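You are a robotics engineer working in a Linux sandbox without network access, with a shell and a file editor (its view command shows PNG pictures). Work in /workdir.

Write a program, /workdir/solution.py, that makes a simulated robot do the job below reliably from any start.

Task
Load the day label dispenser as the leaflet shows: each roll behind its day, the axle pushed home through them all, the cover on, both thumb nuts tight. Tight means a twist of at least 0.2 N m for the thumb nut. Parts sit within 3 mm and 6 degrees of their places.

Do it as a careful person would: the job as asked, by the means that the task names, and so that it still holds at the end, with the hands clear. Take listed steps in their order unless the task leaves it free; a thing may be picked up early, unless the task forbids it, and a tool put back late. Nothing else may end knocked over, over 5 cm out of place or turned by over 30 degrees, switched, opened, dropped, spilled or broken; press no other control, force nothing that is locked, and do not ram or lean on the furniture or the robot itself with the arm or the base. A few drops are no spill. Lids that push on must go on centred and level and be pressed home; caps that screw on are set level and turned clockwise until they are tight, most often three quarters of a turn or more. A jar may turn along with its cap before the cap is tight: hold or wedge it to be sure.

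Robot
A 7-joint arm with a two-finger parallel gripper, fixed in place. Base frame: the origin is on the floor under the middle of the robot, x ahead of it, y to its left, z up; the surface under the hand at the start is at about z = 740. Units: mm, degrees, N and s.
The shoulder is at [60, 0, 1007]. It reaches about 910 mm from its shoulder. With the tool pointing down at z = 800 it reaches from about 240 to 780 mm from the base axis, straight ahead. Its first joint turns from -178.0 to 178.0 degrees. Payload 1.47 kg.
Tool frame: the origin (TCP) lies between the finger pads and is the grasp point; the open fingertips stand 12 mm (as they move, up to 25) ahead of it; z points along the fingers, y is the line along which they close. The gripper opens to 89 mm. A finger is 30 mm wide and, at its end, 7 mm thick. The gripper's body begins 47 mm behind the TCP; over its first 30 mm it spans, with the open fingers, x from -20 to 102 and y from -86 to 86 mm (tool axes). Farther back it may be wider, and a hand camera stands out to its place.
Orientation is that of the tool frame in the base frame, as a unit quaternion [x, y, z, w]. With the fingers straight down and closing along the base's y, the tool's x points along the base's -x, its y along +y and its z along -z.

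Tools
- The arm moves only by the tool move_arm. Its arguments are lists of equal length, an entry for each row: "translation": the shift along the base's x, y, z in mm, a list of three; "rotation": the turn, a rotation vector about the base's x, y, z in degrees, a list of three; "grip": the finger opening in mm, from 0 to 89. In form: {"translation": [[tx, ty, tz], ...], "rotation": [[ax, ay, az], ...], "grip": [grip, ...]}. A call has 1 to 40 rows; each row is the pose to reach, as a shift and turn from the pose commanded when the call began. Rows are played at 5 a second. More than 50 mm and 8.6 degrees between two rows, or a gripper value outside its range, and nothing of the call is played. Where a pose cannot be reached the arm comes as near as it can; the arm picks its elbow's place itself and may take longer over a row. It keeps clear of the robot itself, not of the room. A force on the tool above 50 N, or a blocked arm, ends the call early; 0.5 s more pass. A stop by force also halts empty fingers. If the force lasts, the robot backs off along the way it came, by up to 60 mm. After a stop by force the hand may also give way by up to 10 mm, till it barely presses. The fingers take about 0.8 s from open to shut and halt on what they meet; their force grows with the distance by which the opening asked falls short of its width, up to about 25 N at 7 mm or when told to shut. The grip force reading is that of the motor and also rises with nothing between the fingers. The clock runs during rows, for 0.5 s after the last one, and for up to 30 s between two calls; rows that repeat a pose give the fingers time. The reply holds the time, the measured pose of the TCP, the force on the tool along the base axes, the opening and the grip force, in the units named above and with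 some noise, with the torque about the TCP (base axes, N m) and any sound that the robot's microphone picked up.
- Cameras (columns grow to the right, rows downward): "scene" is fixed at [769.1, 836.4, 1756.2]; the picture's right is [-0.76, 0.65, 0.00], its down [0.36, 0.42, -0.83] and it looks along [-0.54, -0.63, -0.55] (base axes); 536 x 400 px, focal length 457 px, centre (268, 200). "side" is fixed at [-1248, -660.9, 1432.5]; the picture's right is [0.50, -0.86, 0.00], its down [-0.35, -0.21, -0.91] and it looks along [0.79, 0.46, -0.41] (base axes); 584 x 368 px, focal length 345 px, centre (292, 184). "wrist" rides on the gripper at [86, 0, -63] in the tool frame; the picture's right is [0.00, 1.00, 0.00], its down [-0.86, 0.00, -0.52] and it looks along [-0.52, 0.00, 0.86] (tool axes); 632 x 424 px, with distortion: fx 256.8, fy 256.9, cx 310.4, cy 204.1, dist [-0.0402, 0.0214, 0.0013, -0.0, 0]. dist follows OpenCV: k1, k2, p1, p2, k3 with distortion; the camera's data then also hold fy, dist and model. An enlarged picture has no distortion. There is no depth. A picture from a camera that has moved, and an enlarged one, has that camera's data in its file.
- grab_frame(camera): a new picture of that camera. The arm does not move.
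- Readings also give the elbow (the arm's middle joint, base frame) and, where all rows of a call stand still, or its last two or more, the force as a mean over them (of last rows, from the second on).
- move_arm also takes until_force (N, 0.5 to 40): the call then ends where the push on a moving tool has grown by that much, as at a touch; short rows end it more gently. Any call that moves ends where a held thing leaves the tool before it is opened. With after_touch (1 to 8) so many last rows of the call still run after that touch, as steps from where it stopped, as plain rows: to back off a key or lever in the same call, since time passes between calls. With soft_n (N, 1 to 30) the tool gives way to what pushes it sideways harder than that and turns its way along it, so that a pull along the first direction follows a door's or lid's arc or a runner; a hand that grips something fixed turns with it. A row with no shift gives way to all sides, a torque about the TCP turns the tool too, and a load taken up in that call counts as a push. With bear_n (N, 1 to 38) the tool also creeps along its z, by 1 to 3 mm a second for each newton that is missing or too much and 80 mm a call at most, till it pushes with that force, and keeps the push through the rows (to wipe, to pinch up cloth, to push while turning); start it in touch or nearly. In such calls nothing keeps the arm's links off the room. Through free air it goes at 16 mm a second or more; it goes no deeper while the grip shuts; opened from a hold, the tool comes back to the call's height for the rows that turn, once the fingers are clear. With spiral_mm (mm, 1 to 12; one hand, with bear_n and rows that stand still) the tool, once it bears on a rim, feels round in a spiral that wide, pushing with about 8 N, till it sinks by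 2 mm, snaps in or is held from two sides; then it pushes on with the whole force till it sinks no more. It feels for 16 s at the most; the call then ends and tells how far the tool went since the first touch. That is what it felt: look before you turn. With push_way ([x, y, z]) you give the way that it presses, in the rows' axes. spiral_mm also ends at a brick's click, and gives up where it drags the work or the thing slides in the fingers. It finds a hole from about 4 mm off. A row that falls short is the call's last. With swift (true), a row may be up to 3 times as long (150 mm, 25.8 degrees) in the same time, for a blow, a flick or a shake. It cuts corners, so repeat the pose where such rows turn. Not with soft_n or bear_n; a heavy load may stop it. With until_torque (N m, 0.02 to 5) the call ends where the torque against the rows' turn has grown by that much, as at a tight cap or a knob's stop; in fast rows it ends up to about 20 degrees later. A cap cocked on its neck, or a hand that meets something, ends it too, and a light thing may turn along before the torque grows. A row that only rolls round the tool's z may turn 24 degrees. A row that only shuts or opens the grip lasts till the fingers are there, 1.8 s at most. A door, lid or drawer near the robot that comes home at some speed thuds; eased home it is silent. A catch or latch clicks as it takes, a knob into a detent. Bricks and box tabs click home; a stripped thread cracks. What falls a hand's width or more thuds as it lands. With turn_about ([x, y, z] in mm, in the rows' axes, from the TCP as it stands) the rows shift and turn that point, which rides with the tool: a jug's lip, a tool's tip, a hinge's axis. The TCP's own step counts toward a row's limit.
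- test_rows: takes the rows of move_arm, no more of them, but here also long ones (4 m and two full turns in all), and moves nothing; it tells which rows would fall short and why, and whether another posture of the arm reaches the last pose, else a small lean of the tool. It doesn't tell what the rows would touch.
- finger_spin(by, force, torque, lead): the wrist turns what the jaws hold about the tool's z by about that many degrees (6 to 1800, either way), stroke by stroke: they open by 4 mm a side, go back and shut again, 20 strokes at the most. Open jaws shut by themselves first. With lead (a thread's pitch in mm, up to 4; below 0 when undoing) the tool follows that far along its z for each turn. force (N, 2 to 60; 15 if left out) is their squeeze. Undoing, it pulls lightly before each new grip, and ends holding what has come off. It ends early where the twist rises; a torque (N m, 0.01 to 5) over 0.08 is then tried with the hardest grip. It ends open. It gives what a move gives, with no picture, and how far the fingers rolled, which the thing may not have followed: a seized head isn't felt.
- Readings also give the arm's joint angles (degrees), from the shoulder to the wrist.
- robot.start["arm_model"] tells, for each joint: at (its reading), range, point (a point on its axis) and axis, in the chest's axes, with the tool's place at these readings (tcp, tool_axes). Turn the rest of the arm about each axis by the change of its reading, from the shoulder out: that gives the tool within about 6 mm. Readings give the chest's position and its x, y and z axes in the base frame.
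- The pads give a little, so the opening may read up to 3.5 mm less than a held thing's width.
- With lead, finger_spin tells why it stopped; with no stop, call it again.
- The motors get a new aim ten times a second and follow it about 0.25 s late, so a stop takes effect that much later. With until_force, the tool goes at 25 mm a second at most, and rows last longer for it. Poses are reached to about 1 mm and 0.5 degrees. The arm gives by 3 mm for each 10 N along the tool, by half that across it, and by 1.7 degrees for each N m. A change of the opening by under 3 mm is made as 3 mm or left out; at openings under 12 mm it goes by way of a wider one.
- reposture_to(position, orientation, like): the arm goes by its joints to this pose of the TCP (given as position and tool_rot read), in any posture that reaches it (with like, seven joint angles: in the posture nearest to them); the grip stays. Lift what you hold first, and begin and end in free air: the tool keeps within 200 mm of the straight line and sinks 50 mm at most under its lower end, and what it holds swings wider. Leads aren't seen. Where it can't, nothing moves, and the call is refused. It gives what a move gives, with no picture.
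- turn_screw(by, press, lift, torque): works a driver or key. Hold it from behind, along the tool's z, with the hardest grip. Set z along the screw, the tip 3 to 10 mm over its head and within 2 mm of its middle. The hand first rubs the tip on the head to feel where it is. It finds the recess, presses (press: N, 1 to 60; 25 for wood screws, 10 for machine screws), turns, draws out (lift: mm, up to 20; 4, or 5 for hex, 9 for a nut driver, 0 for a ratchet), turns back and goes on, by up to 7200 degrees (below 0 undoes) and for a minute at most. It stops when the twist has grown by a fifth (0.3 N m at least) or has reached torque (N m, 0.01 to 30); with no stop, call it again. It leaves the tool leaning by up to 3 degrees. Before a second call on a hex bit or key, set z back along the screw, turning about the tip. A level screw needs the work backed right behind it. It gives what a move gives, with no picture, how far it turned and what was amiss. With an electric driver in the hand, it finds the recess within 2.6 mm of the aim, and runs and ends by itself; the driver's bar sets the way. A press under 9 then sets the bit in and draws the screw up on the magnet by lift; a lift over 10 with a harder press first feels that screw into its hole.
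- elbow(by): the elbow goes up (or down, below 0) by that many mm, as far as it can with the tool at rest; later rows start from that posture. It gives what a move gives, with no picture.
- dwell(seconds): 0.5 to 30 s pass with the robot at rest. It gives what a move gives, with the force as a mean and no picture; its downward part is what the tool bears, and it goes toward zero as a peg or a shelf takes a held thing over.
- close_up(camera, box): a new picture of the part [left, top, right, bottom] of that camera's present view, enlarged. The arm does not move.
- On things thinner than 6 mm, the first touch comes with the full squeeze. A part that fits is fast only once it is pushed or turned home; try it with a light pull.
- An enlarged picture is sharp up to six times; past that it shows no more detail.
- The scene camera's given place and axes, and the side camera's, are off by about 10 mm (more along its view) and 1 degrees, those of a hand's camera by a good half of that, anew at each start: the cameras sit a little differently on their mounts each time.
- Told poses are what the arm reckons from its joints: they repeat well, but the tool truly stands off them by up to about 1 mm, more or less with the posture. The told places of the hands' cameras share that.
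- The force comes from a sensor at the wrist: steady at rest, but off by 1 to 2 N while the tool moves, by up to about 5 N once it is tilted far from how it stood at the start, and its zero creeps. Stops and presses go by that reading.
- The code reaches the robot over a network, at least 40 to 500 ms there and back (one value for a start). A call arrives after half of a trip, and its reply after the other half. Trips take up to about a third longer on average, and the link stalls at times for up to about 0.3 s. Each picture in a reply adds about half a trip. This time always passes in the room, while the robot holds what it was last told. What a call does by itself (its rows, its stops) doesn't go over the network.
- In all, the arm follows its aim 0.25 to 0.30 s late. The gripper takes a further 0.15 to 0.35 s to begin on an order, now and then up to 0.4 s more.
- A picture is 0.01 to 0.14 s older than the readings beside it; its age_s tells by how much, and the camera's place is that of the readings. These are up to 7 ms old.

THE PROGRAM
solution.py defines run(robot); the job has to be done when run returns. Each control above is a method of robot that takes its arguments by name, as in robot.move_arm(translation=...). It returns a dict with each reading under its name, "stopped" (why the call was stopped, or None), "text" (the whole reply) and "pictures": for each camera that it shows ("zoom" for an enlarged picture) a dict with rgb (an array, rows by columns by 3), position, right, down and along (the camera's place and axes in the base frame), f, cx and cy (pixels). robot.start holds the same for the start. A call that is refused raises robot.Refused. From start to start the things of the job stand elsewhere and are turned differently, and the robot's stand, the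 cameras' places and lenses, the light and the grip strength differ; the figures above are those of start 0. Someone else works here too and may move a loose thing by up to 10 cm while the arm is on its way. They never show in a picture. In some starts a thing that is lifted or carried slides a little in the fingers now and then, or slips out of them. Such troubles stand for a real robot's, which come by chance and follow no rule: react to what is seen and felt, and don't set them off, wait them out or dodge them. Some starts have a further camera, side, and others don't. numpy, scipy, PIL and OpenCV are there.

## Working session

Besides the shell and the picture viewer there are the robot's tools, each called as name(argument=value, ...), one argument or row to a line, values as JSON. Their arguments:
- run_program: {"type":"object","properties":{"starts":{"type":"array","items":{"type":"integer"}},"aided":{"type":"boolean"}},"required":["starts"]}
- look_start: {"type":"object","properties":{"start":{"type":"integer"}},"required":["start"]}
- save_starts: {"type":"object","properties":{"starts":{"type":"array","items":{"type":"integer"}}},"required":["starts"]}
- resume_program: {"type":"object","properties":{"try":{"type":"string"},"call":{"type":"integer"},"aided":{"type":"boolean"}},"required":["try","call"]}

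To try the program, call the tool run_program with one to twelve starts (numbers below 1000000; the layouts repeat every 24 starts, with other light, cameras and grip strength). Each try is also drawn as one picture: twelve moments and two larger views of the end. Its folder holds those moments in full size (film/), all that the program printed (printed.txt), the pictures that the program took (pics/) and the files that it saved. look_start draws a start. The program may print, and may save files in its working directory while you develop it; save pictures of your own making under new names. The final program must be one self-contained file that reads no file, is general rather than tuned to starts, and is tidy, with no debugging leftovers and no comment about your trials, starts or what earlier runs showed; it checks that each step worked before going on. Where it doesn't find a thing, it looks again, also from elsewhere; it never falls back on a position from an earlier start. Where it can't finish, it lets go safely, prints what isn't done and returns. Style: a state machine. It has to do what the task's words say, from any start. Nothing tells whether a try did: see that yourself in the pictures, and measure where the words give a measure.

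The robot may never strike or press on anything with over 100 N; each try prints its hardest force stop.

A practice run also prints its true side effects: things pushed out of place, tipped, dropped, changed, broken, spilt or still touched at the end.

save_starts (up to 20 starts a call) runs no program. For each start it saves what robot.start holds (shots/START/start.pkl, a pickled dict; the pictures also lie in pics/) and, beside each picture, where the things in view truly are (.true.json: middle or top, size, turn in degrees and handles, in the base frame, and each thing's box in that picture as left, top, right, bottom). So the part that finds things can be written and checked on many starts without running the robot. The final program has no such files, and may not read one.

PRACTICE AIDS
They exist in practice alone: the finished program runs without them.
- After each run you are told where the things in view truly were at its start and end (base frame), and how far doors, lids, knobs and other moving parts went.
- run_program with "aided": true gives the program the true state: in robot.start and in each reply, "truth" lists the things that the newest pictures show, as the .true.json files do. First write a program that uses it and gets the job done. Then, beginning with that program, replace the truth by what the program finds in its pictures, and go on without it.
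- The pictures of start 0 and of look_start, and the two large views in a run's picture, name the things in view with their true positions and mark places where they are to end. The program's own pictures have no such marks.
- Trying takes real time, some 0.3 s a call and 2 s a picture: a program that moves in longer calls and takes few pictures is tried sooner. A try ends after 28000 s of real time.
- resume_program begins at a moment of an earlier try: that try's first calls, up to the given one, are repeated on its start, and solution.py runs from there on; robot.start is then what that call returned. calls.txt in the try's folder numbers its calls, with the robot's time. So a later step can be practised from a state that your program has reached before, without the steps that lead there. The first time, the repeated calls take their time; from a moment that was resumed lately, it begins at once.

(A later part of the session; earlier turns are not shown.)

```bash
cd /workdir && cat src/d_parts.py src/d_spot.py
```

```text
def lathe(*rings):
    """Points on circles about the first axis, each given as (place along it, radius)."""
    a = np.linspace(0.0, 2 * np.pi, 60, endpoint=False)
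    return np.vstack([np.column_stack([np.full(len(a), x), r * np.cos(a), r * np.sin(a)]) for x, r in rings])


class Solid:
    """A convex piece of a part: a body of revolution about the first axis, or a box."""

    def __init__(self, points):
        self.points = points
        self.round = len(points) > 8
        low, high = points.min(0), points.max(0)
        self.middle, self.half = (low + high) / 2, (high - low) / 2
        along = np.linspace(low[0], high[0], int(self.half[0] / 4.0) + 2)
        self.skin = lathe(*[(x, self.half[1]) for x in along])[::5] if self.round else skin(*zip(low, high), 10.0)

    def distance(self, points):
        x, y, z = np.moveaxis(np.abs(points - self.middle), -1, 0)
        return outside([k - half for k, half in zip((x, np.hypot(y, z)) if self.round else (x, y, z), self.half)])

    def outline(self, eye, gap):
        """Points along its outline as seen from the eye, and the outline's direction at each."""
        rays = unit(self.points - eye)
        facing = axis_frame(eye, rays.mean(0)).into(self.points)
        flat = (facing[:, 1:] / np.maximum(facing[:, :1], 1.0) * 1000.0).astype(np.float32)
        order = cv2.convexHull(flat, clockwise=False, returnPoints=False).ravel()
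        loop = self.points[np.append(order, order[0])]
        run = np.append(0.0, np.cumsum(np.linalg.norm(np.diff(loop, axis=0), axis=1)))
        places = np.arange(gap / 2, run[-1], gap)
        piece = np.searchsorted(run, places) - 1
        along = unit(np.diff(loop, axis=0))[piece]
        return loop[piece] + along * (places - run[piece])[:, None], along


SHAPES = {
    'roll': [Solid(lathe(*[(s * (ROLL_HALF - k), ROLL_R - 0.7 + k) for s in (-1, 1) for k in (0.0, 0.7)]))],
    'axle': [Solid(lathe((-AXLE_HALF, KNOB_R - 2.2), (2.2 - AXLE_HALF, KNOB_R), (KNOB_LENGTH - AXLE_HALF, KNOB_R))),
             Solid(lathe((KNOB_LENGTH - AXLE_HALF, ROD_R), (AXLE_HALF - 5.0, ROD_R), (AXLE_HALF, 3.0)))],
    'cover': [Solid(corners((-1, 1), (-1, 1), (-1, 0.5)) * COVER_HALF)],
    'nut': [Solid(lathe((-NUT_HALF, 7.0), (-2.5, NUT_R), (NUT_HALF, NUT_R)))],
}


class Part:
    """A loose part and its pose in the dispenser's frame, as far as that is known."""

    def __init__(self, kind, name, seat=None):
        self.kind, self.name, self.seat = kind, name, seat
        self.pose = None
        self.lost_at = None     # where it was last known to be
        self.missed_at = []     # where it seemed to be from afar, but was not from close by
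        self.bad_grips = []
        self.cramped = False    # whether no grip at all reached it where it lay
        self.done = False

    def __str__(self):
        return self.kind if self.name == self.kind else '%s %s' % (self.name, self.kind)

    def lose(self):
        """Gives up its pose, keeping only where to begin the search."""
        if self.pose is not None:
            self.lost_at, self.pose = self.pose.origin, None

    @property
    def solids(self):
        return SHAPES[self.kind]

    @property
    def points(self):
        return np.vstack([solid.points for solid in self.solids])

    @property
    def skin(self):
        """Points all over it, a few mm apart."""
        return np.vstack([solid.skin for solid in self.solids])

    def distance(self, points, pose=None):
        inside = (pose or self.pose).into(points)
        return np.min([solid.distance(inside) for solid in self.solids], axis=0)

    def focus(self, pose):
        """The point by which it is looked at: its middle, or that of the axle's knob."""
        return pose.out(self.solids[0].middle if self.kind == 'axle' else np.zeros(3))

    def around(self, pose, margin):
        """The corners of a box around the part at this pose; of the axle, around its knob's end."""
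        if self.kind == 'axle':
            return pose.out(corners((-AXLE_HALF - margin, -50.0), (-20.0 - margin, 20.0 + margin), (0.0,)))
        return pose.out(corners(*zip(self.points.min(0) - margin, self.points.max(0) + margin)))

    def resting_height(self, pose):
        """How high its middle is if it lies like this on whatever is under it."""
        return ground_under(pose.origin) + pose.origin[2] - pose.out(self.points)[:, 2].min()

    def turn_onto(self, pose, goal):
        """The least turn, as a rotation vector, that makes the part at `pose` lie as at `goal`."""
        if self.kind == 'cover':
            return min((turn_between(pose.axes, goal.spun(angle * EZ).axes) for angle in (0, 180)), key=np.linalg.norm)
        axis, aim = pose.axes[:, 0], goal.axes[:, 0]
        aim = -aim if self.kind == 'roll' and axis @ aim < 0 else aim
        across = np.cross(axis, aim)
        size = np.linalg.norm(across)
        return across / max(size, 1e-9) * np.degrees(np.arctan2(size, axis @ aim))

    def lies_at(self, pose, goal, distance=3.0, angle=6.0):
        return (np.linalg.norm(pose.origin - goal.origin) < distance
                and np.linalg.norm(self.turn_onto(pose, goal)) < angle)

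    def likeness(self, view):
        """How much each pixel looks like this part; it falls by about one across its outline."""
        if self.kind == 'cover':
            gleam = ramp(view.rgb.min(2).astype(np.float32), 232.0, 248.0) * ramp(view.val, 1.04, 1.12)
            return np.maximum(view.hued(213, 25) * ramp(view.sat, 0.03, 0.17) * ramp(view.val, 0.4, 0.6), gleam)
        if self.kind in ('nut', 'axle'):
            return -0.6 * np.log(view.val + 0.1)
        if self.name == 'black':
            red, green, blue = cv2.split(view.colour)
            tinge = np.maximum(np.abs(green - red), np.abs(blue - green) - 0.03) / (view.val + 0.08)
            image = (ramp(view.val, 0.75, 0.4) + ramp(view.val, 0.35, 0.1)) / 2.0 * ramp(tinge, 0.2, 0.06)
        else:
            image = view.hued(*ROLL_HUES[self.name]) * ramp(view.sat, *((0.3, 0.55) if self.name == 'blue' else (0.1, 0.35)))
        if self.name in ('brown', 'orange'):        # they share a hue; orange is what is vivid, and the shade next to that
            vivid = ramp(np.hypot(view.sat, 0.85 * view.val), 0.86, 0.96) * ramp(view.sat, 0.35, 0.45) * (image > 0.3)
            solid = cv2.erode((vivid > 0.5).astype(np.uint8), disc(5.0))
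            near = ramp(cv2.distanceTransform(1 - solid, cv2.DIST_L2, 3) / np.sqrt(1.0 + solid.sum()), 0.8, 0.5)
            vivid = cv2.dilate(vivid, disc(5.0))
            image = image * (np.maximum(vivid, near * ramp(view.val, 0.75, 0.6)) if self.name == 'orange' else 1.0 - vivid)
        own_label = corners((-14.5, 14.5), (LABEL_V - 10.7, LABEL_V + 10.7), (LABEL_Z,)) + self.seat.origin * EX
        return np.where(view.outline(own_label), np.nan, image)


ROLL_HUES = dict(HUES, brown=(23, 10))


def disc(pixels):
    return cv2.getStructuringElement(cv2.MORPH_ELLIPSE, (int(min(pixels, 120.0)) | 1,) * 2)


def tray_colour(view):
    return view.hued(188, 22) * ramp(view.sat, 0.08, 0.34)


def hidden(points, eye, obstacles, skip=0.0):
    """Which points have an obstacle between them and the eye, farther off than `skip`."""
    way = eye - points
    steps = np.arange(skip + 1.0, 150.0, 4.0)[:, None, None]
    along = points + np.minimum(steps, np.linalg.norm(way, axis=1)[:, None]) * unit(way)
    return np.any([(distance(along) < 0.8).any(0) for distance in obstacles], axis=0) if obstacles else np.zeros(len(points), bool)


def sharp_steps(profiles):
    """Profiles that fall at each sharp step of the given ones, up or down, and ignore soft shading."""
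    slope = np.nan_to_num(np.diff(profiles, prepend=profiles[:, :1]))
    slope = gaussian_filter1d(slope, 1.5) - gaussian_filter1d(slope, 6.0)
    return 0.0 * profiles - 2.0 * np.cumsum(np.abs(slope), axis=1)


def visible_outline(view, image, part, pose, obstacles):
    """The points of a part's outline that a view shows, their pixels and their outward normals in pixels to the mm."""
    eye = pose.into(view.camera.origin)
    points, along = [], []
    for solid in part.solids:
        p, t = solid.outline(eye, max(1.5, solid.half.max() / 50.0))
        alone = ~hidden(p, eye, [other.distance for other in part.solids if other is not solid])
        points.append(p[alone])
        along.append(t[alone])
    points, along = np.vstack(points), np.vstack(along)
    places = pose.out(points)
    pixels, depth = view.project(places), view.camera.into(places)[:, 2:]
    keep = np.isfinite(view.sample(image, pixels[None])[0]) & (depth[:, 0] > 20.0)
    keep[keep] = ~hidden(places[keep], view.camera.origin, obstacles, 3.0)
    normals = unit(view.project(pose.out(points + 0.2 * along))[keep] - pixels[keep])[:, ::-1] * [1, -1]
    return points[keep], pixels[keep], normals * view.f / depth[keep]


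class Outline:
    """The visible outline of a part at a pose in some views, and how their images fall across it within `reach` mm."""

    def __init__(self, views, images, part, pose, reach, obstacles):
        seen = [(view, image, *visible_outline(view, image, part, pose, obstacles)) for view, image in zip(views, images)]
        seen = [entry for entry in seen if len(entry[2]) >= 12]
        if not seen:
            raise Trouble('too little of the %s is in view' % part)
        self.views, images, self.points, pixels, normals = zip(*seen)
        self.pixels, scale = np.vstack(pixels), np.linalg.norm(np.vstack(normals), axis=1, keepdims=True)
        self.across = np.vstack(normals) / scale ** 2
        span = max(min(0.15 * reach, 0.8), 1.5 / np.median(scale))
        self.offsets = np.arange(-reach - span, reach + 1.1 * span, span / 4.0)
        profiles, sides = [], []
        for number, (view, image, points, pixels, normals) in enumerate(seen):
            profiles.append(view.sample(image, pixels[:, None] + self.offsets[:, None] * normals[:, None]))
            lengthwise = np.diff(view.project(pose.out(points.mean(0) + [0 * EX, EX])), axis=0)[0]
            angle = np.arctan2(*normals.T) - np.arctan2(*lengthwise)
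            sides.append(4 * number + np.round(angle / (np.pi / 2)).astype(int) % 4)
        self.profiles, self.side = np.vstack(profiles), np.concatenate(sides)
        self.shiny = (part.kind == 'axle') & (np.vstack(self.points)[:, 0] > KNOB_LENGTH - AXLE_HALF + 0.01)
        self.profiles[self.shiny] = sharp_steps(self.profiles[self.shiny])
        self.edge, self.fall = steps_along(-self.profiles, self.offsets, 4)
        self.weight = 1.0 / np.sqrt(np.bincount(self.side)[self.side])

    def shifts(self, pose):
        """How far each point moves outward, in mm, if the part takes another pose."""
        pixels = np.vstack([view.project(pose.out(points)) for view, points in zip(self.views, self.points)])
        return ((pixels - self.pixels) * self.across).sum(1)

    def votes(self, shifts, blur):
        """For each row of shifts, how much of the shifted outline lies on edges, give or take `blur` mm."""
        gap = self.offsets[1] - self.offsets[0]
        edges = np.tanh(np.maximum(np.nan_to_num(self.profiles[:, :-8] - self.profiles[:, 8:]), 0.0) / 0.25)
        near = np.arange(-int(blur / gap), int(blur / gap) + 1) * gap / blur
        edges = grey_dilation(edges, structure=-0.8 * np.abs(near)[None], mode='constant')
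        places = np.round((shifts - self.offsets[4]) / gap).astype(int)
        inside = (places >= 0) & (places < edges.shape[1])
        values = edges[np.arange(len(edges)), np.clip(places, 0, edges.shape[1] - 1)] * inside
        return values @ self.weight / self.weight.sum()


SCATTER = np.random.default_rng(0).uniform(-1.0, 1.0, (4000, 6))


def fit_outline(part, pose, views, spread, obstacles=(), axes=np.eye(3), pivot=None, sides=3):
    """Moves the part until its outline lies on the edges in the views.

    `spread` tells how far it may be off: mm along and degrees about the `axes`.
    Gives the pose and the share of the outline found there, as a mean over its
    four sides in each view, of which so many must show.  The axle's shiny rod only adds to its knob's share.
    """
    images = [part.likeness(view) for view in views]
    pivot = part.focus(pose) if pivot is None else pivot
    pixel = 1.0 / views[0].scale_at(pivot)
    spread = np.append(spread, 0.1 + 0.6 * pixel)       # the last unknown is how much blur swells the outline

    def placed(x):
        spin = turn(axes @ (x * spread)[3:6])
        return Frame(pivot + axes @ (x * spread)[:3] + spin @ (pose.origin - pivot), spin @ pose.axes)

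    def gaps(x):
        return outline.shifts(placed(x)) + x[6] * spread[6] - outline.edge

    try:
        outline = Outline(views, images, part, pose, 1.3 * spread[:3].max() + 2.0, obstacles)
        slopes = np.array([outline.shifts(placed(step)) for step in np.eye(7)[:6]])
        best = np.zeros((1, 6))
        for scale in (1.0, 0.4, 0.15):
            tries = np.vstack([best, best[np.arange(len(SCATTER)) % len(best)] + scale * SCATTER])
            votes = outline.votes(tries @ slopes, 0.3 + 0.3 * scale * spread[:3].max()) - 0.02 * (tries ** 2).sum(1)
            best = tries[np.argsort(-votes)[:10]]
        x = np.append(best[0], 0.0)
        for reach in (2.0, 1.2, 1.0):
            reach = max(reach, 2.0 * pixel)
            outline = Outline(views, images, part, placed(x), reach, obstacles)
            weight = ramp(outline.fall, 0.03, 0.3) * outline.weight
            for _ in range(3):
                root = np.sqrt(weight / (1.0 + (gaps(x) / (0.1 + 0.2 * reach)) ** 2)) / 0.5
                x = least_squares(lambda x: np.append(root * gaps(x), 2.0 * x), x, max_nfev=3).x
    except Trouble:
        return pose, 0.0
    found = (outline.fall > 0.08) & (np.abs(gaps(x)) < max(0.8, 1.2 * pixel))
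    dull = [~outline.shiny & (outline.side == k) for k in range(4 * len(views))]
    shares = [found[side].mean() for side in dull if side.sum() >= 4]
    return placed(x), float(np.sum(shares) / max(len(shares), sides) + 0.7 * found[outline.shiny].sum() / max(outline.shiny.sum(), 30))


def spread_axes(count):
    """So many directions, spread evenly over the upper half of a sphere."""
    z = (np.arange(count) + 0.5) / count
    return [np.sqrt(1.0 - h * h) * level(137.508 * k) + h * EZ for k, h in enumerate(z)]


def match_silhouettes(part, place, views):
    """Tries all axes and all places nearby: a few unlike poses in which a round part stands out best in all views."""
    images = [part.likeness(view) for view in views]
    images = [np.nan_to_num(np.where(view.free, image, np.nan), nan=np.nanmedian(image)) for view, image in zip(views, images)]
    for reach, gap, count in ((51.0, 3.0, 50), (12.0, 1.0, 200)):
        steps = np.arange(-reach, reach + 0.1, gap)
        places = place + np.stack(np.meshgrid(steps, steps, steps), -1).reshape(-1, 3)
        shrunk = [(view, 1.0 / view.scale_at(place)) for view in views]
        smalls = [cv2.resize(image.astype(np.float32), None, fx=k, fy=k, interpolation=cv2.INTER_AREA)
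                  for image, (_, k) in zip(images, shrunk)]
        cells = [np.clip((view.project(places) + 0.5) * k, 0, np.array(small.shape[::-1]) - 1).astype(int).T
                 for small, (view, k) in zip(smalls, shrunk)]
        matches, band = [], disc(5.0 + 2.0 * gap)
        for axis in spread_axes(count):
            total = 0.0
            for small, (view, k), (cols, rows) in zip(smalls, shrunk, cells):
                points = (view.project(axis_frame(place, axis).out(part.points)) - view.project(place)) * k + 40.0
                shape = np.zeros((81, 81), np.float32)
                cv2.fillConvexPoly(shape, cv2.convexHull(np.round(points * 4).astype(np.int32)), 1, shift=2)
                inner, outer = shape - cv2.erode(shape, band), cv2.dilate(shape, band) - shape
                kernel = inner / inner.sum() - outer / outer.sum()
                total = total + cv2.filter2D(small, -1, kernel, borderType=cv2.BORDER_REPLICATE)[rows, cols]
            matches.append((total.max(), axis_frame(places[total.argmax()], axis)))
        poses = [pose for _, pose in sorted(matches, key=lambda match: -match[0])]
        place = poses[0].origin
    unlike = []
    for pose in poses:
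        if all(abs(pose.axes[:, 0] @ other.axes[:, 0]) < 0.94 for other in unlike):
            unlike.append(pose)
    return unlike[:6]


def collar_evidence(pose, views):
    """Above zero if the views show a nut's bright collar where this pose has it, below if they show none there."""
    evidence = 0.0
    for view in views:
        facing = -unit(pose.into(view.camera.origin))[0]
        collar, shoulder = (np.nan_to_num(view.sample(view.val, view.project(pose.out(lathe(circle)))[None])) + 0.03
                            for circle in ((-NUT_HALF, 5.0), (-2.5, 11.0)))
        evidence += max(facing - 0.2, 0.0) * np.log(np.percentile(collar, 40) / np.percentile(shoulder, 40) / 1.6)
    return evidence


def fit_anyhow(part, guess, views, obstacles):
    """Fits a part that lies near the guess in any way: its pose and the share of its outline found."""
    def fit(pose, spread):
        return fit_outline(part, pose, views, spread, obstacles, pose.axes, sides=2 * len(views) + 1)

    if part.kind == 'axle':
        best, knob = (guess, 0.0), part.focus(guess)
        for swing, (height, pitch) in product((0, 9, -9, 18, -18), ((0, 0), (8, 0), (16, 0), (4, 9), (4, 17), (30, -9), (55, -15))):
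            axes = guess.spun(swing * EZ).spun(-pitch * EY).axes
            pose = Frame(knob + height * EZ - axes @ part.solids[0].middle, axes)
            best = max(best, fit(pose, (12, 12, 8, 0.01, 6, 6)), key=lambda fit: fit[1])
            if best[1] > 1.2:
                break
        return fit(best[0], (3, 3, 3, 0.01, 2, 2))
    if part.kind == 'cover':
        fits = [fit(guess.moved(0.25 * abs(tilt) * EZ).spun(tilt * EX), (10, 12, 12, 12, 8, 3)) for tilt in (0, 20, -20, 40, -40)]
        return fit(max(fits, key=lambda fit: fit[1])[0], (3, 3, 3, 5, 2, 1))
    poses = match_silhouettes(part, guess.origin + 10.0 * EZ, views)
    if part.kind == 'roll':
        return max((fit(pose, (4, 3, 3, 0.01, 12, 12)) for pose in poses), key=lambda fit: fit[1])
    poses = [poses[0], poses[0].moved(5.5 * poses[0].axes[:, 0]).spun(180.0 * EZ)]
    return max((fit(pose, (4, 3, 3, 0.01, 12, 12)) for pose in poses), key=lambda fit: fit[1] + 0.3 * collar_evidence(fit[0], views))


def work_area(view):
    """The pixels that look steeply enough at the table around the dispenser, less its day strip."""
    rows, cols = np.indices(view.free.shape)
    pixels = np.dstack([cols, rows])
    u, v, _ = view.on_level(pixels, 0.0).transpose(2, 0, 1)
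    strip = view.outline(corners((-112, 112), (LABEL_V - 12, LABEL_V + 12), (LABEL_Z,)))
    return view.free & ~strip & (view.rays(pixels)[..., 2] < -0.6) & (u > -560) & (u < 325) & (v > -250) & (v < 430)


def patches(view, mask, smallest):
    """The convex outlines of a mask's patches, without lines and specks under `smallest` mm."""
    scale = view.f / view.camera.origin[2]
    mask = cv2.morphologyEx(mask.astype(np.uint8), cv2.MORPH_CLOSE, disc(5.0 * scale))
    outlines, _ = cv2.findContours(mask, cv2.RETR_EXTERNAL, cv2.CHAIN_APPROX_SIMPLE)
    mask = cv2.morphologyEx(cv2.drawContours(mask, outlines, -1, 1, -1), cv2.MORPH_OPEN, disc(smallest * scale))
    outlines, _ = cv2.findContours(mask, cv2.RETR_EXTERNAL, cv2.CHAIN_APPROX_SIMPLE)
    return [cv2.convexHull(outline).astype(np.float32) for outline in outlines if cv2.contourArea(outline) > 10]


def dark_patches(view, area):
    plain = area & (tray_colour(view) < 0.6)
    return [patch for limit in (0.42, 0.55, 0.68) for patch in patches(view, plain & (view.val < limit), 13.0)]


def centre_of(outline):
    m = cv2.moments(outline)
    return np.array([m['m10'], m['m01']]) / m['m00']


UPRIGHT = [EZ]
LEVEL = [level(heading) for heading in range(-80, 91, 10)]


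def match_patch(view, part, points, patch, axes):
    """The axis with which a round body at rest covers a patch best: (overlap, pose)."""
    best, middle = (0.0, None), centre_of(patch)
    on_cover = part.kind == 'nut' and ground_under(view.on_level(middle, NUT_Z)) > COVER_Z
    for axis in axes:
        pose = axis_frame(view.on_level(middle, NUT_Z if on_cover else 20.0), axis)
        height = KNOB_R if part.kind == 'axle' else part.resting_height(pose)
        pose = Frame(view.on_level(middle, height), pose.axes)
        shape = cv2.convexHull(view.project(pose.out(points)).astype(np.float32))
        shift = middle - centre_of(shape)
        shared = cv2.intersectConvexConvex(shape + shift.astype(np.float32), patch)[0]
        overlap = shared / (cv2.contourArea(shape) + cv2.contourArea(patch) - shared)
        if overlap > best[0]:
            best = (overlap, Frame(view.on_level(middle + shift, height), pose.axes))
    return best


def spot_roll(view, area, part):
    found = []
    for patch in patches(view, area & (part.likeness(view) > (0.2 if part.name == 'black' else 0.4)), 10.0):
        found += [match_patch(view, part, part.points, patch, axes) for axes in (LEVEL, UPRIGHT)]
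    return [match for match in found if match[0] > 0.35]


def spot_nut(view, area, part):
    found = []
    for patch in dark_patches(view, area):
        overlap, pose = match_patch(view, part, part.points, patch, LEVEL)
        found += [match_patch(view, part, part.points, patch, UPRIGHT), (overlap - 0.1, pose)]
    return [match for match in found if match[0] > 0.5]


def spot_axle(view, area, part):
    """Looks for a knob from which a rod leads away: dark-flanked on the table, colourless on the tray."""
    found = []
    knob = part.solids[0]
    shade, teal = np.log(view.val + 0.1), tray_colour(view)
    headings = np.radians(np.arange(0.0, 360.0, 0.5))[:, None]
    along = np.arange(16.0, 240.0, 4.0)

    def lane(image, start, side):
        x, y = along * np.cos(headings) - side * np.sin(headings), along * np.sin(headings) + side * np.cos(headings)
        return view.sample(image, view.project(start + np.dstack([x, y, np.broadcast_to(-AXLE_DIP * along, x.shape)])))

    def flank(start, side):
        darker = lane(shade, start, side * 12.0) - np.minimum(lane(shade, start, side * 3.0), lane(shade, start, side * 5.5))
        return np.maximum(darker, 0.3 * (lane(teal, start, side * 12.0) - lane(teal, start, 0.0)) - 0.06)

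    for patch in dark_patches(view, area):
        overlap, pose = match_patch(view, part, knob.points - knob.middle, patch, LEVEL)
        if overlap < 0.5:
            continue
        evidence = np.minimum(flank(pose.origin, -1), flank(pose.origin, 1))
        seen = np.isfinite(evidence).mean(1) > 0.55
        score = np.where(seen, np.mean(np.nan_to_num(np.clip(evidence / 0.12, -1, 1), nan=0.4), axis=1), 0.0)
        score = np.convolve(np.tile(score, 3), np.ones(3) / 3, 'same')[len(score):-len(score)]
        axis = level(np.degrees(headings[score.argmax(), 0]))
        on_rest = view.on_level(view.project(pose.origin), AXLE_REST[2])
        if abs(on_rest[1] - AXLE_REST[1]) < 7.0 and abs(axis[1]) < 0.07 and abs(on_rest[0] - knob.middle[0] * axis[0]) < 50.0:
            middle = on_rest - knob.middle[0] * axis
        else:
            axis = unit(axis - AXLE_DIP * EZ)
            middle = pose.origin - knob.middle[0] * axis
        found.append((score.max(), axis_frame(middle, axis)))
    return [match for match in found if match[0] > 0.3]


def spot_cover(view, area, part):
    """Looks for a bluish rectangle."""
    image = part.likeness(view) * ramp(view.sat, 0.45, 0.3)
    image[view.outline(corners((-WALL_OUT, WALL_OUT), (-30, 30), (0, 60)))] = 0.0
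    image[~area] = np.nan
    res, steps = 2.0, np.arange(-400.0, 401.0, 2.0)
    inner = (2 * COVER_HALF[:2] / res).astype(int) | 1
    best = (0.0, None)
    for heading in np.arange(-90.0, 90.0, 2.0):
        frame = flat_frame(view.camera.origin * [1, 1, 0], heading)
        flat = np.nan_to_num(view.plan(image, frame, steps, steps, 16.0), nan=0.4)
        sums = [cv2.boxFilter(flat, -1, tuple(map(int, size)), normalize=False, borderType=cv2.BORDER_CONSTANT)
                for size in (inner, inner + 8)]
        score = (2 * sums[0] - sums[1]) / inner.prod()
        row, col = np.unravel_index(score.argmax(), score.shape)
        if score[row, col] > best[0]:
            best = (score[row, col], Frame(frame.out([steps[col], steps[row], 15.0]), frame.axes))
    return [best] if best[0] > 0.2 else []


def spot(view, part):
    """Where in an overview the part might be, as (score, pose), the likeliest first."""
    finder = {'roll': spot_roll, 'axle': spot_axle, 'cover': spot_cover, 'nut': spot_nut}[part.kind]
    guesses = []
    for score, pose in sorted(finder(view, work_area(view), part), key=lambda match: -match[0]):
        if not any(part.lies_at(pose, other, 8.0, 30.0) for _, other in guesses):
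            guesses.append((score, pose))
    return guesses
```

```bash
cd /workdir && cat src/e_grips.py && sed -n 1,330p src/e_job.py
```

```text
WIDTH = {'roll': 2 * ROLL_R, 'axle': 2 * ROD_R, 'cover': 2 * COVER_HALF[1], 'nut': 2 * NUT_R}
SLACK = {'roll': 12.0, 'axle': 14.0, 'cover': 8.0, 'nut': 12.0}
NUT_UPRIGHT = axis_frame(np.zeros(3), EZ).inverse()

Grip = namedtuple('Grip', 'cost tool width')       # the tool's pose in the part's frame, and the part's width there


def pinch(x, bottom, heading, lean, width):
    """The tool with its fingertips over x and their lowest corner at the height `bottom`."""
    tips = Frame([x, 0.0, bottom + 15.0 * abs(np.sin(np.radians(lean)))], attitude(heading, lean))
    return tips.backed(tip_ahead(width))


def nut_pinch(heading, lean):
    """A grip on an upright nut; a leaning one has a corner of the pads at the nut's axis."""
    ahead = 12.0 * np.clip(lean / 35.0, -1.0, 1.0) * np.cos(np.radians(lean))
    return flat_frame(np.zeros(3), heading).carry(pinch(ahead, 3.0 - NUT_HALF, 0.0, lean, WIDTH['nut']))


def skewed(tool, angle):
    """A grip across the cover, turned about one long edge so that the other finger reaches deeper."""
    edge = np.sign(angle) * COVER_HALF[1] * EY + COVER_HALF[2] * EZ
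    return Frame(edge, turn(angle * EX)).carry(tool.moved(-edge))


def in_sight(tool, point):
    return unit(tool.into(point) - LENS) @ LENS_ALONG > np.cos(np.radians(36.0))


@lru_cache(maxsize=None)
def grips(kind):
    """The ways to hold a part for putting it in its place."""
    width = WIDTH[kind]
    if kind == 'roll':
        return [Grip(0.5 * abs(x) + heading / 60.0, pinch(x, -14.0, heading, lean, width), width) for heading in (0, 180)
                for lean in (0, 8, 16, 24, 32, 45, -8, -16, -24, -32, -45) for x in (0, 2, -2, 4, -4, 7, -7)]
    if kind == 'axle':
        return rod_grips(-72, (0, -8, 8, -16, -21, 22), (6.0,))
    if kind == 'cover':
        return edge_grips(range(-75, 76, 15), (0, 7, 14, 21, 28, 35, -7, -14))
    return [Grip(0.0, NUT_UPRIGHT.carry(nut_pinch(0.0, lean)), width) for lean in range(-45, 61, 5)]


@lru_cache(maxsize=None)
def spare_grips(kind):
    """The ways to hold a part for getting it out of an awkward pose."""
    if kind == 'roll':
        by_faces = [Grip(15.0 + abs(across) - depth, pinch(0.0, -depth, 90, 0, 2 * ROLL_HALF).moved(across * EY), 2 * ROLL_HALF)
                    for depth in (8.0, -2.0) for across in (0.0, 9.0, -9.0)]
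        return by_faces + rim_grips((-ROLL_HALF, ROLL_HALF), range(-90, 91, 15), (13.0, 9.0, 5.0), (0, 8, -8), WIDTH[kind])
    if kind == 'nut':
        return rim_grips((-2.5, NUT_HALF), range(-180, 180, 15), (7.0, 4.0, 2.5, 1.0), (0, 5, -5, 10, -10), WIDTH[kind])
    if kind == 'axle':
        return rod_grips(-24, range(-72, 97, 24), (6.0, 3.0))
    return grips(kind) + edge_grips([side * x for side in (1, -1) for x in range(110, 139, 3)], (0, 14, 28, -14))


def rod_grips(best, offsets, depths):
    return [Grip(0.2 * abs(offset) + heading / 30.0 + 5.0 * (depths[0] - depth),
                 pinch(best + offset, -depth, heading, lean, 2 * ROD_R), 2 * ROD_R)
            for heading in (0, 180) for lean in (0, 8, 16, 24, 32, 40, 48, 56, -8, -16, -24) for offset in offsets for depth in depths
            if best + offset - 0.4 * abs(lean) > KNOB_LENGTH - AXLE_HALF + 17.5]


def edge_grips(offsets, leans):
    """Grips across the cover, best near its middle, with much of the pads on it and the camera seeing one end."""
    edge = np.outer(np.arange(-COVER_HALF[0], COVER_HALF[0]), EX) + EZ
    ways = []
    for side, x, lean, bottom in product((1, -1), offsets, leans, (-7.0, -1.8)):
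        tool = pinch(x * side, bottom, 90 - 90 * side, lean, WIDTH['cover'])
        across, _, depth = tool.into(edge).T
        covered = np.sum((np.abs(across) < 15.0) & (depth < tip_ahead(WIDTH['cover'])))
        cost = 0.25 * abs(x) + 3.0 * max(18.0 - covered, 0.0) + 60.0 * (not in_sight(tool, side * COVER_HALF * EX))
        if covered > 5:
            ways += [Grip(cost + 6.0 * abs(skew), skewed(tool, skew), WIDTH['cover']) for skew in (0, 8, -8, 16, -16)]
    return ways


def rim_grips(span, leans, depths, offsets, width):
    """Grips across a round part from any side, whose pads cover enough of its rim's span."""
    middle, line = np.mean(span) * EX, np.linspace(*span, 20) - np.mean(span)
    ways = []
    for R in (attitude(0.0, lean) for lean in leans):
        for depth in depths:
            for offset in offsets:
                covered = np.mean((np.abs(line * R[0, 0] - offset) < 14.0) & (line * R[0, 2] < depth - 1.0))
                if covered > 0.45:
                    tool = Frame(middle + offset * R[:, 0], R).backed(tip_ahead(width) - depth)
                    ways.append(Grip(60.0 * (1.0 - covered) + 0.5 * abs(offset) + 2.0 * (depths[0] - depth), tool, width))
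    return ways


def knob_grips():
    """The ways to hold the axle's knob that keep the fingers off the wall when it is home."""
    return [Grip(0.0, pinch(KNOB_LENGTH - AXLE_HALF - 19.5, -12.0, heading, lean * (1 - heading / 90), 2 * KNOB_R), 2 * KNOB_R)
            for heading in (0, 180) for lean in (0, 10, 20, 30)]


def alike(kind):
    """The turns that leave a part looking the same, as (costs, matrices)."""
    if kind == 'cover':
        return np.array([0.0, 60.0]), np.array([np.eye(3), turn(180.0 * EZ)])
    spins = turn(np.outer(np.arange(-180.0, 180.0, 5.0), EX))
    if kind != 'roll':
        return np.zeros(len(spins)), spins
    return np.repeat([0.0, 60.0], len(spins)), np.vstack([spins, turn(180.0 * EZ) @ spins])


class Spot:
    """A pose at which a part is taken or left, with the ways in and out and what stands around it."""

    def __init__(self, room, kind, pose, obstacles, ways, approach=0.0):
        self.room, self.pose, self.ways, self.approach = room, pose, ways, approach
        self.obstacles = [distance for distance in obstacles if distance(pose.origin[None])[0] < 420.0]
        self.slack = SLACK[kind]
        self.costs, turns = alike(kind)
        self.axes = pose.axes @ turns
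        self.tools, self.best = lru_cache(None)(self.tools), lru_cache(None)(self.best)

    def tools(self, grip):
        """The tool poses within reach that give this grip here, the most upright first: costs, places, orientations."""
        p, R = self.pose.origin + self.axes @ grip.tool.origin, self.axes @ grip.tool.axes
        tilt = np.degrees(np.arccos(np.clip(-R[:, 2, 2], -1.0, 1.0)))
        axes = self.room.axes @ R
        good = (tilt < 62.0) & in_reach(self.room.out(p - self.approach * R[:, :, 2]), axes, 1.0)
        for way in [np.zeros(3)] + self.ways:
            good &= in_reach(self.room.out(p + way), axes, 1.0)
        cramped = np.maximum(300.0 - stretch(self.room.out(p), axes), 0.0)
        cost = self.costs + tilt + 0.03 * np.abs(wrist_roll(self.room.out(p), axes)) + 0.05 * cramped
        order = [i for i in np.argsort(cost) if good[i]]
        return cost[order], p[order], R[order]

    def least(self, grip):
        return self.tools(grip)[0].min(initial=np.inf)

    def best(self, grip):
        """The best tool pose for this grip, with tight room counted against it: (cost, pose)."""
        costs, p, R = self.tools(grip)
        points = np.vstack([hand_points(grip.width + self.slack), finger_points(grip.width)])
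        few = p[:, None] + np.einsum('nij,mj->nmi', R, points[::23])
        roomy = np.all([distance(few).min(1) > 0.3 for distance in self.obstacles], axis=0)
        best = (np.inf, None)
        for i in np.flatnonzero(roomy)[:12]:
            if costs[i] >= best[0]:
                break
            tool = Frame(p[i], R[i])
            gap = clearance(tool.out(points), self.obstacles)
            if gap > 0.3:
                passed = [tool.moved(k * self.ways[0]) for k in (0.25, 0.5)] + [tool.backed(k * self.approach) for k in (0.5, 1.0)]
                gap = min(gap, clearance(np.vstack([pose.out(points) for pose in passed]), self.obstacles))
            if gap > 0.3:
                best = min(best, (costs[i] + 4.0 * max(0.0, 3.5 - gap) ** 2, tool), key=lambda option: option[0])
        return best


def resembles(kind, grip, other):
    """Whether two grips would run into the same things."""
    if kind in ('axle', 'cover'):
        return abs(grip.tool.origin[0] - other.tool.origin[0]) < 25.0
    return np.abs(grip.tool.axes - other.tool.axes).max() < 0.05


def plan_grip(choices, take, leave):
    """The best grip that works at both spots: (grip, tool where the part is taken, tool where it is left)."""
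    best = (400.0, None)
    for grip in sorted(choices, key=lambda grip: grip.cost + take.least(grip) + leave.least(grip)):
        if grip.cost + take.least(grip) + leave.least(grip) >= best[0]:
            break
        take_cost, take_tool = take.best(grip)
        if grip.cost + take_cost + leave.least(grip) < best[0]:
            leave_cost, leave_tool = leave.best(grip)
            if grip.cost + take_cost + leave_cost < best[0]:
                best = (grip.cost + take_cost + leave_cost, (grip, take_tool, leave_tool))
    return best[1]


SEAT_AXLE = axis_frame([AXLE_HALF - KNOB_LENGTH - WALL_OUT, 0.0, BORE_Z], EX)
AXLE_AT_BORE = -WALL_OUT - AXLE_HALF       # the axle's middle when its tip is at the wall
AXLE_BORNE = -96.0                         # from here on the dispenser bears it without the hand
NUT_START_Z, THREAD_PITCH = 98.0, 1.0
WAIT = {'roll': 84.0, 'axle': 40.0, 'cover': 26.0, 'nut': 18.0}
LIFT, APPROACH = 60.0, 55.0
SNUG, TIGHT = 0.1, 0.2                     # N m: a nut that has reached the cover, and one that is tight

STATIONS = [(-280, 40), (-50, 170), (30, -70), (-300, 230), (170, 170), (-430, -30), (190, -60), (-80, 320)]
STANDS = {
    'roll': [axis_frame([u, v, 30.0], EX) for u in (-210, -250, -290, -330, -370) for v in (35, -51)]
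    + [axis_frame([u, v, ROLL_R], EX) for u in (-140, -80, -200, -20) for v in (120, 170, 230)],
    'axle': [axis_frame([u, v, 8.0], level(heading) - AXLE_DIP * EZ) for u in (-60, -140, 0) for v in (170, 220)
             for heading in (0, 180, 30, 150, -30, -150, 60, 120, -60, -120)],
    'cover': [flat_frame([0.0, -101.0, 15.0], 0.0)] + [flat_frame([u, 180.0, 3.0], 0.0) for u in (-60, 0)],
    'nut': [axis_frame([u, v, NUT_HALF], EZ) for u in (-150, -90, -210) for v in (160, 220)],
}
HALFWAY = {     # poses on the way to a stand, for a part that cannot get there in one grip
    'roll': [axis_frame([u, v, ROLL_HALF], EZ) for u in (-200, -140, -260, -80) for v in (150, 210)],
    'nut': [axis_frame([u, v, NUT_R + 3.0], side * EX) for u in (-200, -130, -270) for v in (150, 210) for side in (1, -1)],
}
LOOSE = {'roll': (8, 8, 1, 1, 1, 8), 'axle': (8, 8, 1, 0.01, 0.1, 3),        # how far a part may be from where it was seen
         'cover': (10, 10, 2, 1, 5, 3), 'nut': (8, 8, 1, 0.5, 0.5, 8)}
LIKELY = {'roll': 0.65, 'axle': 0.3, 'cover': 0.45, 'nut': 0.6}              # the score in an overview that earns a closer look
SURE = {'roll': 0.65, 'axle': 0.75, 'cover': 0.8, 'nut': 0.7}                 # the share of its outline that must be found
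SEATED = {'roll': (200.0, 0.0, (5, 5, 1, 0.1, 2, 6)),                        # for a part in its place: the distance and
          'axle': (190.0, 0.35, (10, 2.5, 1, 0.01, 0.1, 0.1)),               # slant of the look, and how far it may be off
          'cover': (260.0, 0.0, (6, 6, 0.5, 1, 1, 2)), 'nut': (190.0, 0.6, (1, 1, 7, 0.1, 0.1, 0.1))}
REDO = {'roll': 'take', 'axle': 'push_axle', 'cover': 'take', 'nut': 'tighten'}
MOST_SETBACKS = 10


def ring(radius, count=6, first=0.0):
    return [radius * level(first + 360.0 * k / count) for k in range(count)]


def lattice(gap):
    """Level shifts that cover a disc evenly, the nearest first."""
    return [np.zeros(3)] + ring(gap) + ring(np.sqrt(3.0) * gap, first=30.0) + ring(2.0 * gap)


def in_bore(pose):
    """Whether the axle at this pose has its tip inside the dispenser."""
    u, v, z = pose.out(AXLE_HALF * EX)
    return pose.axes[0, 0] > 0.97 and -WALL_OUT - 8.0 < u < WALL_OUT + 15.0 and np.hypot(v, z - BORE_Z) < 20.0


def sure(part, pose):
    """The share of its outline that proves a part found; of a loose axle, some of the rod must show too."""
    return SURE[part.kind] + 0.2 * (part.kind == 'axle' and not in_bore(pose))


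class Job:
    """The state machine: each state is a method that returns the next state's name."""

    def __init__(self, robot):
        self.robot = robot
        self.hand = Hand(robot)
        self.eye = Eye(robot, self.hand)
        self.frame = None
        self.axle = Part('axle', 'axle', SEAT_AXLE)
        self.cover = Part('cover', 'cover', flat_frame(COVER_Z * EZ, 0.0))
        self.parts = ([Part('roll', day, axis_frame([u, 0.0, BORE_Z], EX)) for day, u in zip(DAYS, BAY_U)]
                      + [self.axle, self.cover]
                      + [Part('nut', end, axis_frame([u, 0.0, NUT_Z], EZ)) for end, u in (('MON', STUD_U), ('SUN', -STUD_U))])
        self.part = None        # the part that is being fitted
        self.grip = None        # the way in which the hand takes it
        self.held = None        # its pose in the tool frame while the hand holds it
        self.source = None      # the pose in which the hand took it
        self.target = None      # the pose in which the hand is to leave it
        self.stand = None       # where it is to be set aside, if it cannot go straight to its place
        self.traces = []        # what the last survey showed that might be the part
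        self.inspected = False
        self.setbacks = {}

    # Moving, in the dispenser's frame.

    @property
    def tool(self):
        return self.frame.holding(self.hand.frame)

    @property
    def aim(self):
        return self.frame.holding(Frame(self.hand.aim_p, self.hand.aim_R))

    def reaches(self, tool, margin=0.0):
        pose = self.frame.carry(tool)
        return in_reach(pose.origin, pose.axes, margin)

    def others(self, but):
        """Distance functions for all parts whose places are known."""
        return [part.distance for part in self.parts if part.pose is not None and part is not but]

    def obstacles(self, but=None):
        """The fixtures, the parts and the leaflet, which stands behind the cover and the part at hand."""
        foot = EASEL_FOOT
        for part, room in ((self.cover, 26.0), (self.part, 4.0)):
            if part is not None and part.pose is not None:
                foot = min(foot, (part.pose.out(part.points) @ (EY + EASEL_SLOPE * EZ)).min() - room)
        return FIXTURES + [easel(foot)] + self.others(but)

    def to(self, tool, **options):
        """Goes straight to a tool pose; tells whether it got there."""
        pose = self.frame.carry(tool)
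        arrived = self.hand.line(pose.origin, pose.axes, **options)
        self.check_hold()
        return arrived

    def move(self, tool, **options):
        """Goes straight to a tool pose where nothing should be in the way."""
        if not self.to(tool, **options):
            raise Trouble('the hand was stopped: %s' % (self.hand.reply['stopped'] or 'out of reach'))

    def touch(self, tool, force, step):
        """Goes toward a tool pose until something firm is in the way; gives the distance left."""
        for _ in range(4):
            start = self.aim.origin
            if self.to(tool, step=step, until_force=force):
                return 0.0
            if np.linalg.norm(self.aim.origin - start) < 2.0:
                break
            step = min(step, 1.0)
        return float(np.linalg.norm(tool.origin - self.aim.origin))

    def go(self, tool, grip=None, lowest=140.0):
        """Travels to a tool pose, just high enough for the hand and what it holds to pass over everything."""
        if self.hand.tangled and self.held is None:
            self.hand.untangle()
        pose = self.frame.carry(tool)
        points = hand_points(max(self.hand.width, grip or 0.0))[::4]
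        if self.held is not None:
            points = np.vstack([points, self.held.out(self.part.skin)])
        obstacles = self.obstacles(self.part if self.held is not None else None)
        for height in lowest + np.arange(0.0, 150.0, 25.0):
            legs = self.hand.route(pose.origin, pose.axes, self.frame.origin[2] + height)
            swept = np.vstack([Frame(p, R).out(points) for p, R in legs[0][-1:] + legs[1]])
            if clearance(self.frame.into(swept), obstacles) > 16.0:
                break
        self.hand.travel(legs, grip)
        self.check_hold()

    def check_hold(self):
        if self.held is not None and not self.hand.squeezing:
            raise Trouble('the %s has left the fingers' % self.part)

    def vantage(self, target, distance, sight=-EZ, heading=None, off_axis=12.0):
        """A safe tool pose that shows the target, as nearly along `sight` as can be."""
        outward = azimuth(self.frame.out(target)) - self.frame.heading
        sight = unit(np.asarray(sight, float))
        wanted, weight = (self.tool.heading, 0.08) if heading is None else (heading, 0.5)
        options = []
        for roll in range(-135, 136, 15):
            for lean in range(-10, 61, 10):
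                for side in (-20, -10, 0, 10, 20):
                    R = attitude(outward + roll, lean, side)
                    tool = Frame(viewpoint(target, distance, R, off_axis), R)
                    if self.reaches(tool, 3.0):
                        pose = self.frame.carry(tool)
                        off = np.degrees(np.arccos(np.clip(unit(target - tool.out(LENS)) @ sight, -1, 1)))
                        options.append((off + weight * abs(wrap(outward + roll - wanted)) + 0.2 * abs(side)
                                        + strain(pose.origin, pose.axes), tool))
        for _, tool in sorted(options, key=lambda option: option[0]):
            if tool.origin[2] > 105.0 and clearance(tool.out(hand_points(OPEN)), self.obstacles()) > 25.0:
                return tool
        raise Trouble('no place from which to look')

    # Looking at parts.

    def view_of(self, part, pose, margin):
        """A picture enlarged to where the part should be."""
        return self.eye.look(part.around(pose, margin))

    def measure(self, part, guess, view, spread, axes=np.eye(3), pivot=None, sides=3):
        """Fits the part to the view: (pose, share of its outline found)."""
        return fit_outline(part, guess, [view], spread, FIXTURES + self.others(part), axes, pivot, sides)

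    def plausible(self, part, guess, view):
        """Whether the part could lie at the guess and be seen there."""
        point = part.focus(guess)[None]
        return (clearance(point, FIXTURES[:4] + self.others(part)) > 0.0 and (point[0, 2] < COVER_Z or self.cover.done)
                and not hidden(point, view.camera.origin, self.others(part))[0])

    def confirm(self, part, guess):
        """Enlarges a likely place in an overview: the part's pose if it is there, and not just drawn on the leaflet."""
        point = part.focus(guess)
        if (point[1] < EASEL_FOOT and part is not self.cover) or any(np.linalg.norm(point - p) < 15.0 for p in part.missed_at):
            return None
        pose, share = self.measure(part, guess, self.view_of(part, guess, 15.0), LOOSE[part.kind])
        nested = any(part.lies_at(pose, nest, 12.0, 15.0) for nest in self.nests(part))
        clear = nested or clearance(pose.out(part.skin), FIXTURES[:4]) > -6.0
        return pose if share > sure(part, pose) + 0.05 and clear else None

    def examine(self, part, guess):
        """Views a place from three sides: the pose of the part if it lies there, in whatever way."""
        views, box = [], part.around(guess, 25.0)
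        for side in ring(0.55, 3):
            self.go(self.vantage(box.mean(0), 160.0 + 0.6 * np.ptp(box, axis=0).max(), side - EZ), OPEN)
            views.append(self.eye.look(box))
        self.hand.raise_elbow()
        pose, share = fit_anyhow(part, guess, views, FIXTURES + self.others(part))
        clear = clearance(pose.origin[None], FIXTURES[-1:] + self.others(part)) > 0.0
        return pose if share > sure(part, pose) - 0.1 and clear else None

    def follow_traces(self, part):
        """Examines the likeliest places that the last survey showed, until the part is at one of them."""
        places = []
        for _, guess in sorted(self.traces, key=lambda trace: -trace[0]):
            if len(places) < 5 and all(np.linalg.norm(part.focus(guess) - place) > 35.0 for place in places):
                places.append(part.focus(guess))
                pose = self.examine(part, guess)
                if pose is not None:
                    return pose
        raise Trouble('the %s was not found' % part)

    def nests(self, part):
        """The poses in which the part may rest in the dispenser, its own place first."""
        if part.kind == 'axle':
            return [part.seat.moved(-back * EX) for back in range(0, 106, 15)]
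        return [part.seat] + [other.seat for other in self.parts if other.kind == part.kind and other is not part and not other.done]

    def seated(self, part):
        """Looks at the part's place, from other sides if need be; tells whether it sits right."""
        distance, slant, spread = SEATED[part.kind]
        part.lost_at, part.pose = part.seat.origin, None
        for across in (0.0, 0.45, -0.45):
            self.go(self.vantage(part.focus(part.seat), distance, (slant, across, -1.0)))
            pose, share = self.measure(part, part.seat, self.view_of(part, part.seat, 12.0), spread)
            if share > SURE[part.kind] - 0.1:
                part.pose = pose
                if part.lies_at(pose, part.seat):
                    return True
        if part.pose is None:
            raise Trouble('the %s is not seen in its place' % part)
        return False

    def look_before_taking(self, part):
        """Measures the part from close above; a roll or nut keeps its known height if the picture allows that."""
        view = self.view_of(part, part.pose, 12.0)
        spread = np.array(LOOSE[part.kind], float)
        pose, share = self.measure(part, part.pose, view, spread + 8.0 * np.eye(6)[2])
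        if share < SURE[part.kind]:
            part.missed_at.append(part.focus(part.pose))
            raise Trouble('the %s is no longer where it was' % part)
        drop = pose.origin[2] - part.pose.origin[2]
        if part.kind in ('roll', 'nut') and abs(drop) < 6.0:
            ray = pose.origin - view.camera.origin
            pose, _ = self.measure(part, pose.moved(-drop * ray / ray[2]), view, (2, 2, 0.1, 0.5, 0.5, 3))
        part.pose = pose

    def look_in_hand(self):
        """Measures how the part lies between the fingers now: as it was taken, sunk, or slid and tipped."""
        part, tool = self.part, self.tool
        taken, pivot = tool.carry(self.held), tool.out(EZ * (tip_ahead(self.hand.width) - 6.0))
        plumb = tool.spun(np.degrees(np.arctan2(*-tool.axes[2, ::2])) * EY).axes
        view = self.view_of(part, taken.moved(-4.0 * EZ), 15.0)
        best = (0.5, taken)
        for doubt, sunk, spread in ((0.0, 0.0, (3, 1.5, 3, 0.3, 1, 0.3)), (0.1, 9.0, (3, 1.5, 9, 0.3, 1, 0.3)),
                                    (0.16, 0.0, (12, 1.5, 12, 0.3, 4 if part.kind == 'roll' else 20, 0.3))):
            if best[0] < 1.0 - doubt:
                pose, share = self.measure(part, taken.moved(sunk * plumb[:, 2]), view, spread, plumb, pivot, 2)
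                best = max(best, (share - doubt, pose), key=lambda fit: fit[0])
        self.held = self.squared(tool.holding(best[1]))

    def tool_for(self, goal):
        """The tool pose that brings the held part to the goal with the least turn from the planned one."""
        rough = Frame(goal.origin, self.target.axes @ self.held.axes)
        exact = Frame(goal.origin, turn(self.part.turn_onto(rough, goal)) @ rough.axes)
        return exact.carry(self.held.inverse())

    # States: getting one's bearings.

    def locate(self):
        """Finds the day strip, first from where the hand stands, then from above."""
        hand = self.hand
        everywhere = np.arange(0.0, 360.0, 5.0)

        def search():
            view = self.eye.look()
            return find_strip(view, np.append(view.camera.origin[:2], TABLE_NOMINAL), 600.0, everywhere, 4.0)

        score, guess = search()
        first = azimuth(guess.origin if score > 0.12 else hand.p)
        radius = np.linalg.norm((guess.origin - SHOULDER)[:2]) if score > 0.35 else 560.0
        for offset in (0, 35, -35, 70, -70, 105, -105):
            p = SHOULDER + np.clip(radius - 80.0, 420.0, 600.0) * level(first + offset)
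            p[2] = TABLE_NOMINAL + 345.0
            hand.travel(hand.route(p, attitude(first + offset, 25.0), p[2]), OPEN)
            hand.raise_elbow()
            score, guess = search()
            if score > 0.45:
                view = self.eye.look(guess.out(corners((-170, 170), (-10, 100), (BASE_TOP,))))
                score, frame = find_strip(view, guess.origin, 170.0, guess.heading + np.arange(-6, 7), 1.5)
                if score > 0.5:
                    self.frame = frame
                    return 'calibrate'
        raise Trouble('the dispenser was not found')

    def calibrate(self):
        """Views the day strip from all round, for the camera's mount and the dispenser's frame."""
        strip = np.array([0.0, LABEL_V, BASE_TOP])
        outward = wrap(azimuth(self.frame.origin) - self.frame.heading)
        views, guesses = [], []
        for roll, distance, sight, off_axis in ((0, 230, (0, -0.1, -1), 5), (60, 330, (0.5, 0, -1), 18),
                                                (130, 210, (0, -0.6, -1), 0), (90, 220, (-0.4, -0.1, -1), 12),
                                                (0, 320, (0, 0.2, -1), 22), (-60, 210, (0.3, -0.5, -1), 10),
                                                (-130, 300, (0, -0.3, -1), 5), (-90, 220, (0, 0.1, -1), 15)):
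            self.go(self.vantage(strip, distance, sight, outward + roll, off_axis), lowest=220.0)
            view = self.eye.look(self.frame.out(corners((-120, 120), (25, 63), (BASE_TOP,))))
            score, guess = find_strip(view, self.frame.out(strip * [1, 1, 0]), 125.0,
                                      self.frame.heading + np.arange(-3, 3.1, 0.5), 1.0)
            if score > 0.2 and np.linalg.norm(guess.origin - self.frame.origin) < 60.0:
                views.append(view)
                guesses.append(guess)
        if len(views) < 5:
            raise Trouble('the day strip was not seen from enough sides')
        mount, frame, share, shift = calibrate(views, guesses)
        if share < 0.6 or shift > 3.0:
            raise Trouble('the views of the day strip do not agree')
        self.eye.mount, self.eye.within, self.frame = mount, frame, frame
        return 'choose'

    def choose(self):
        """Picks the next part in the leaflet's order, and what to do about it."""
        part = self.part = next((part for part in self.parts if not part.done), None)
        if part in (self.axle, None) and not self.inspected:
            return 'inspect'
        if part is None:
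            return 'finish'
```

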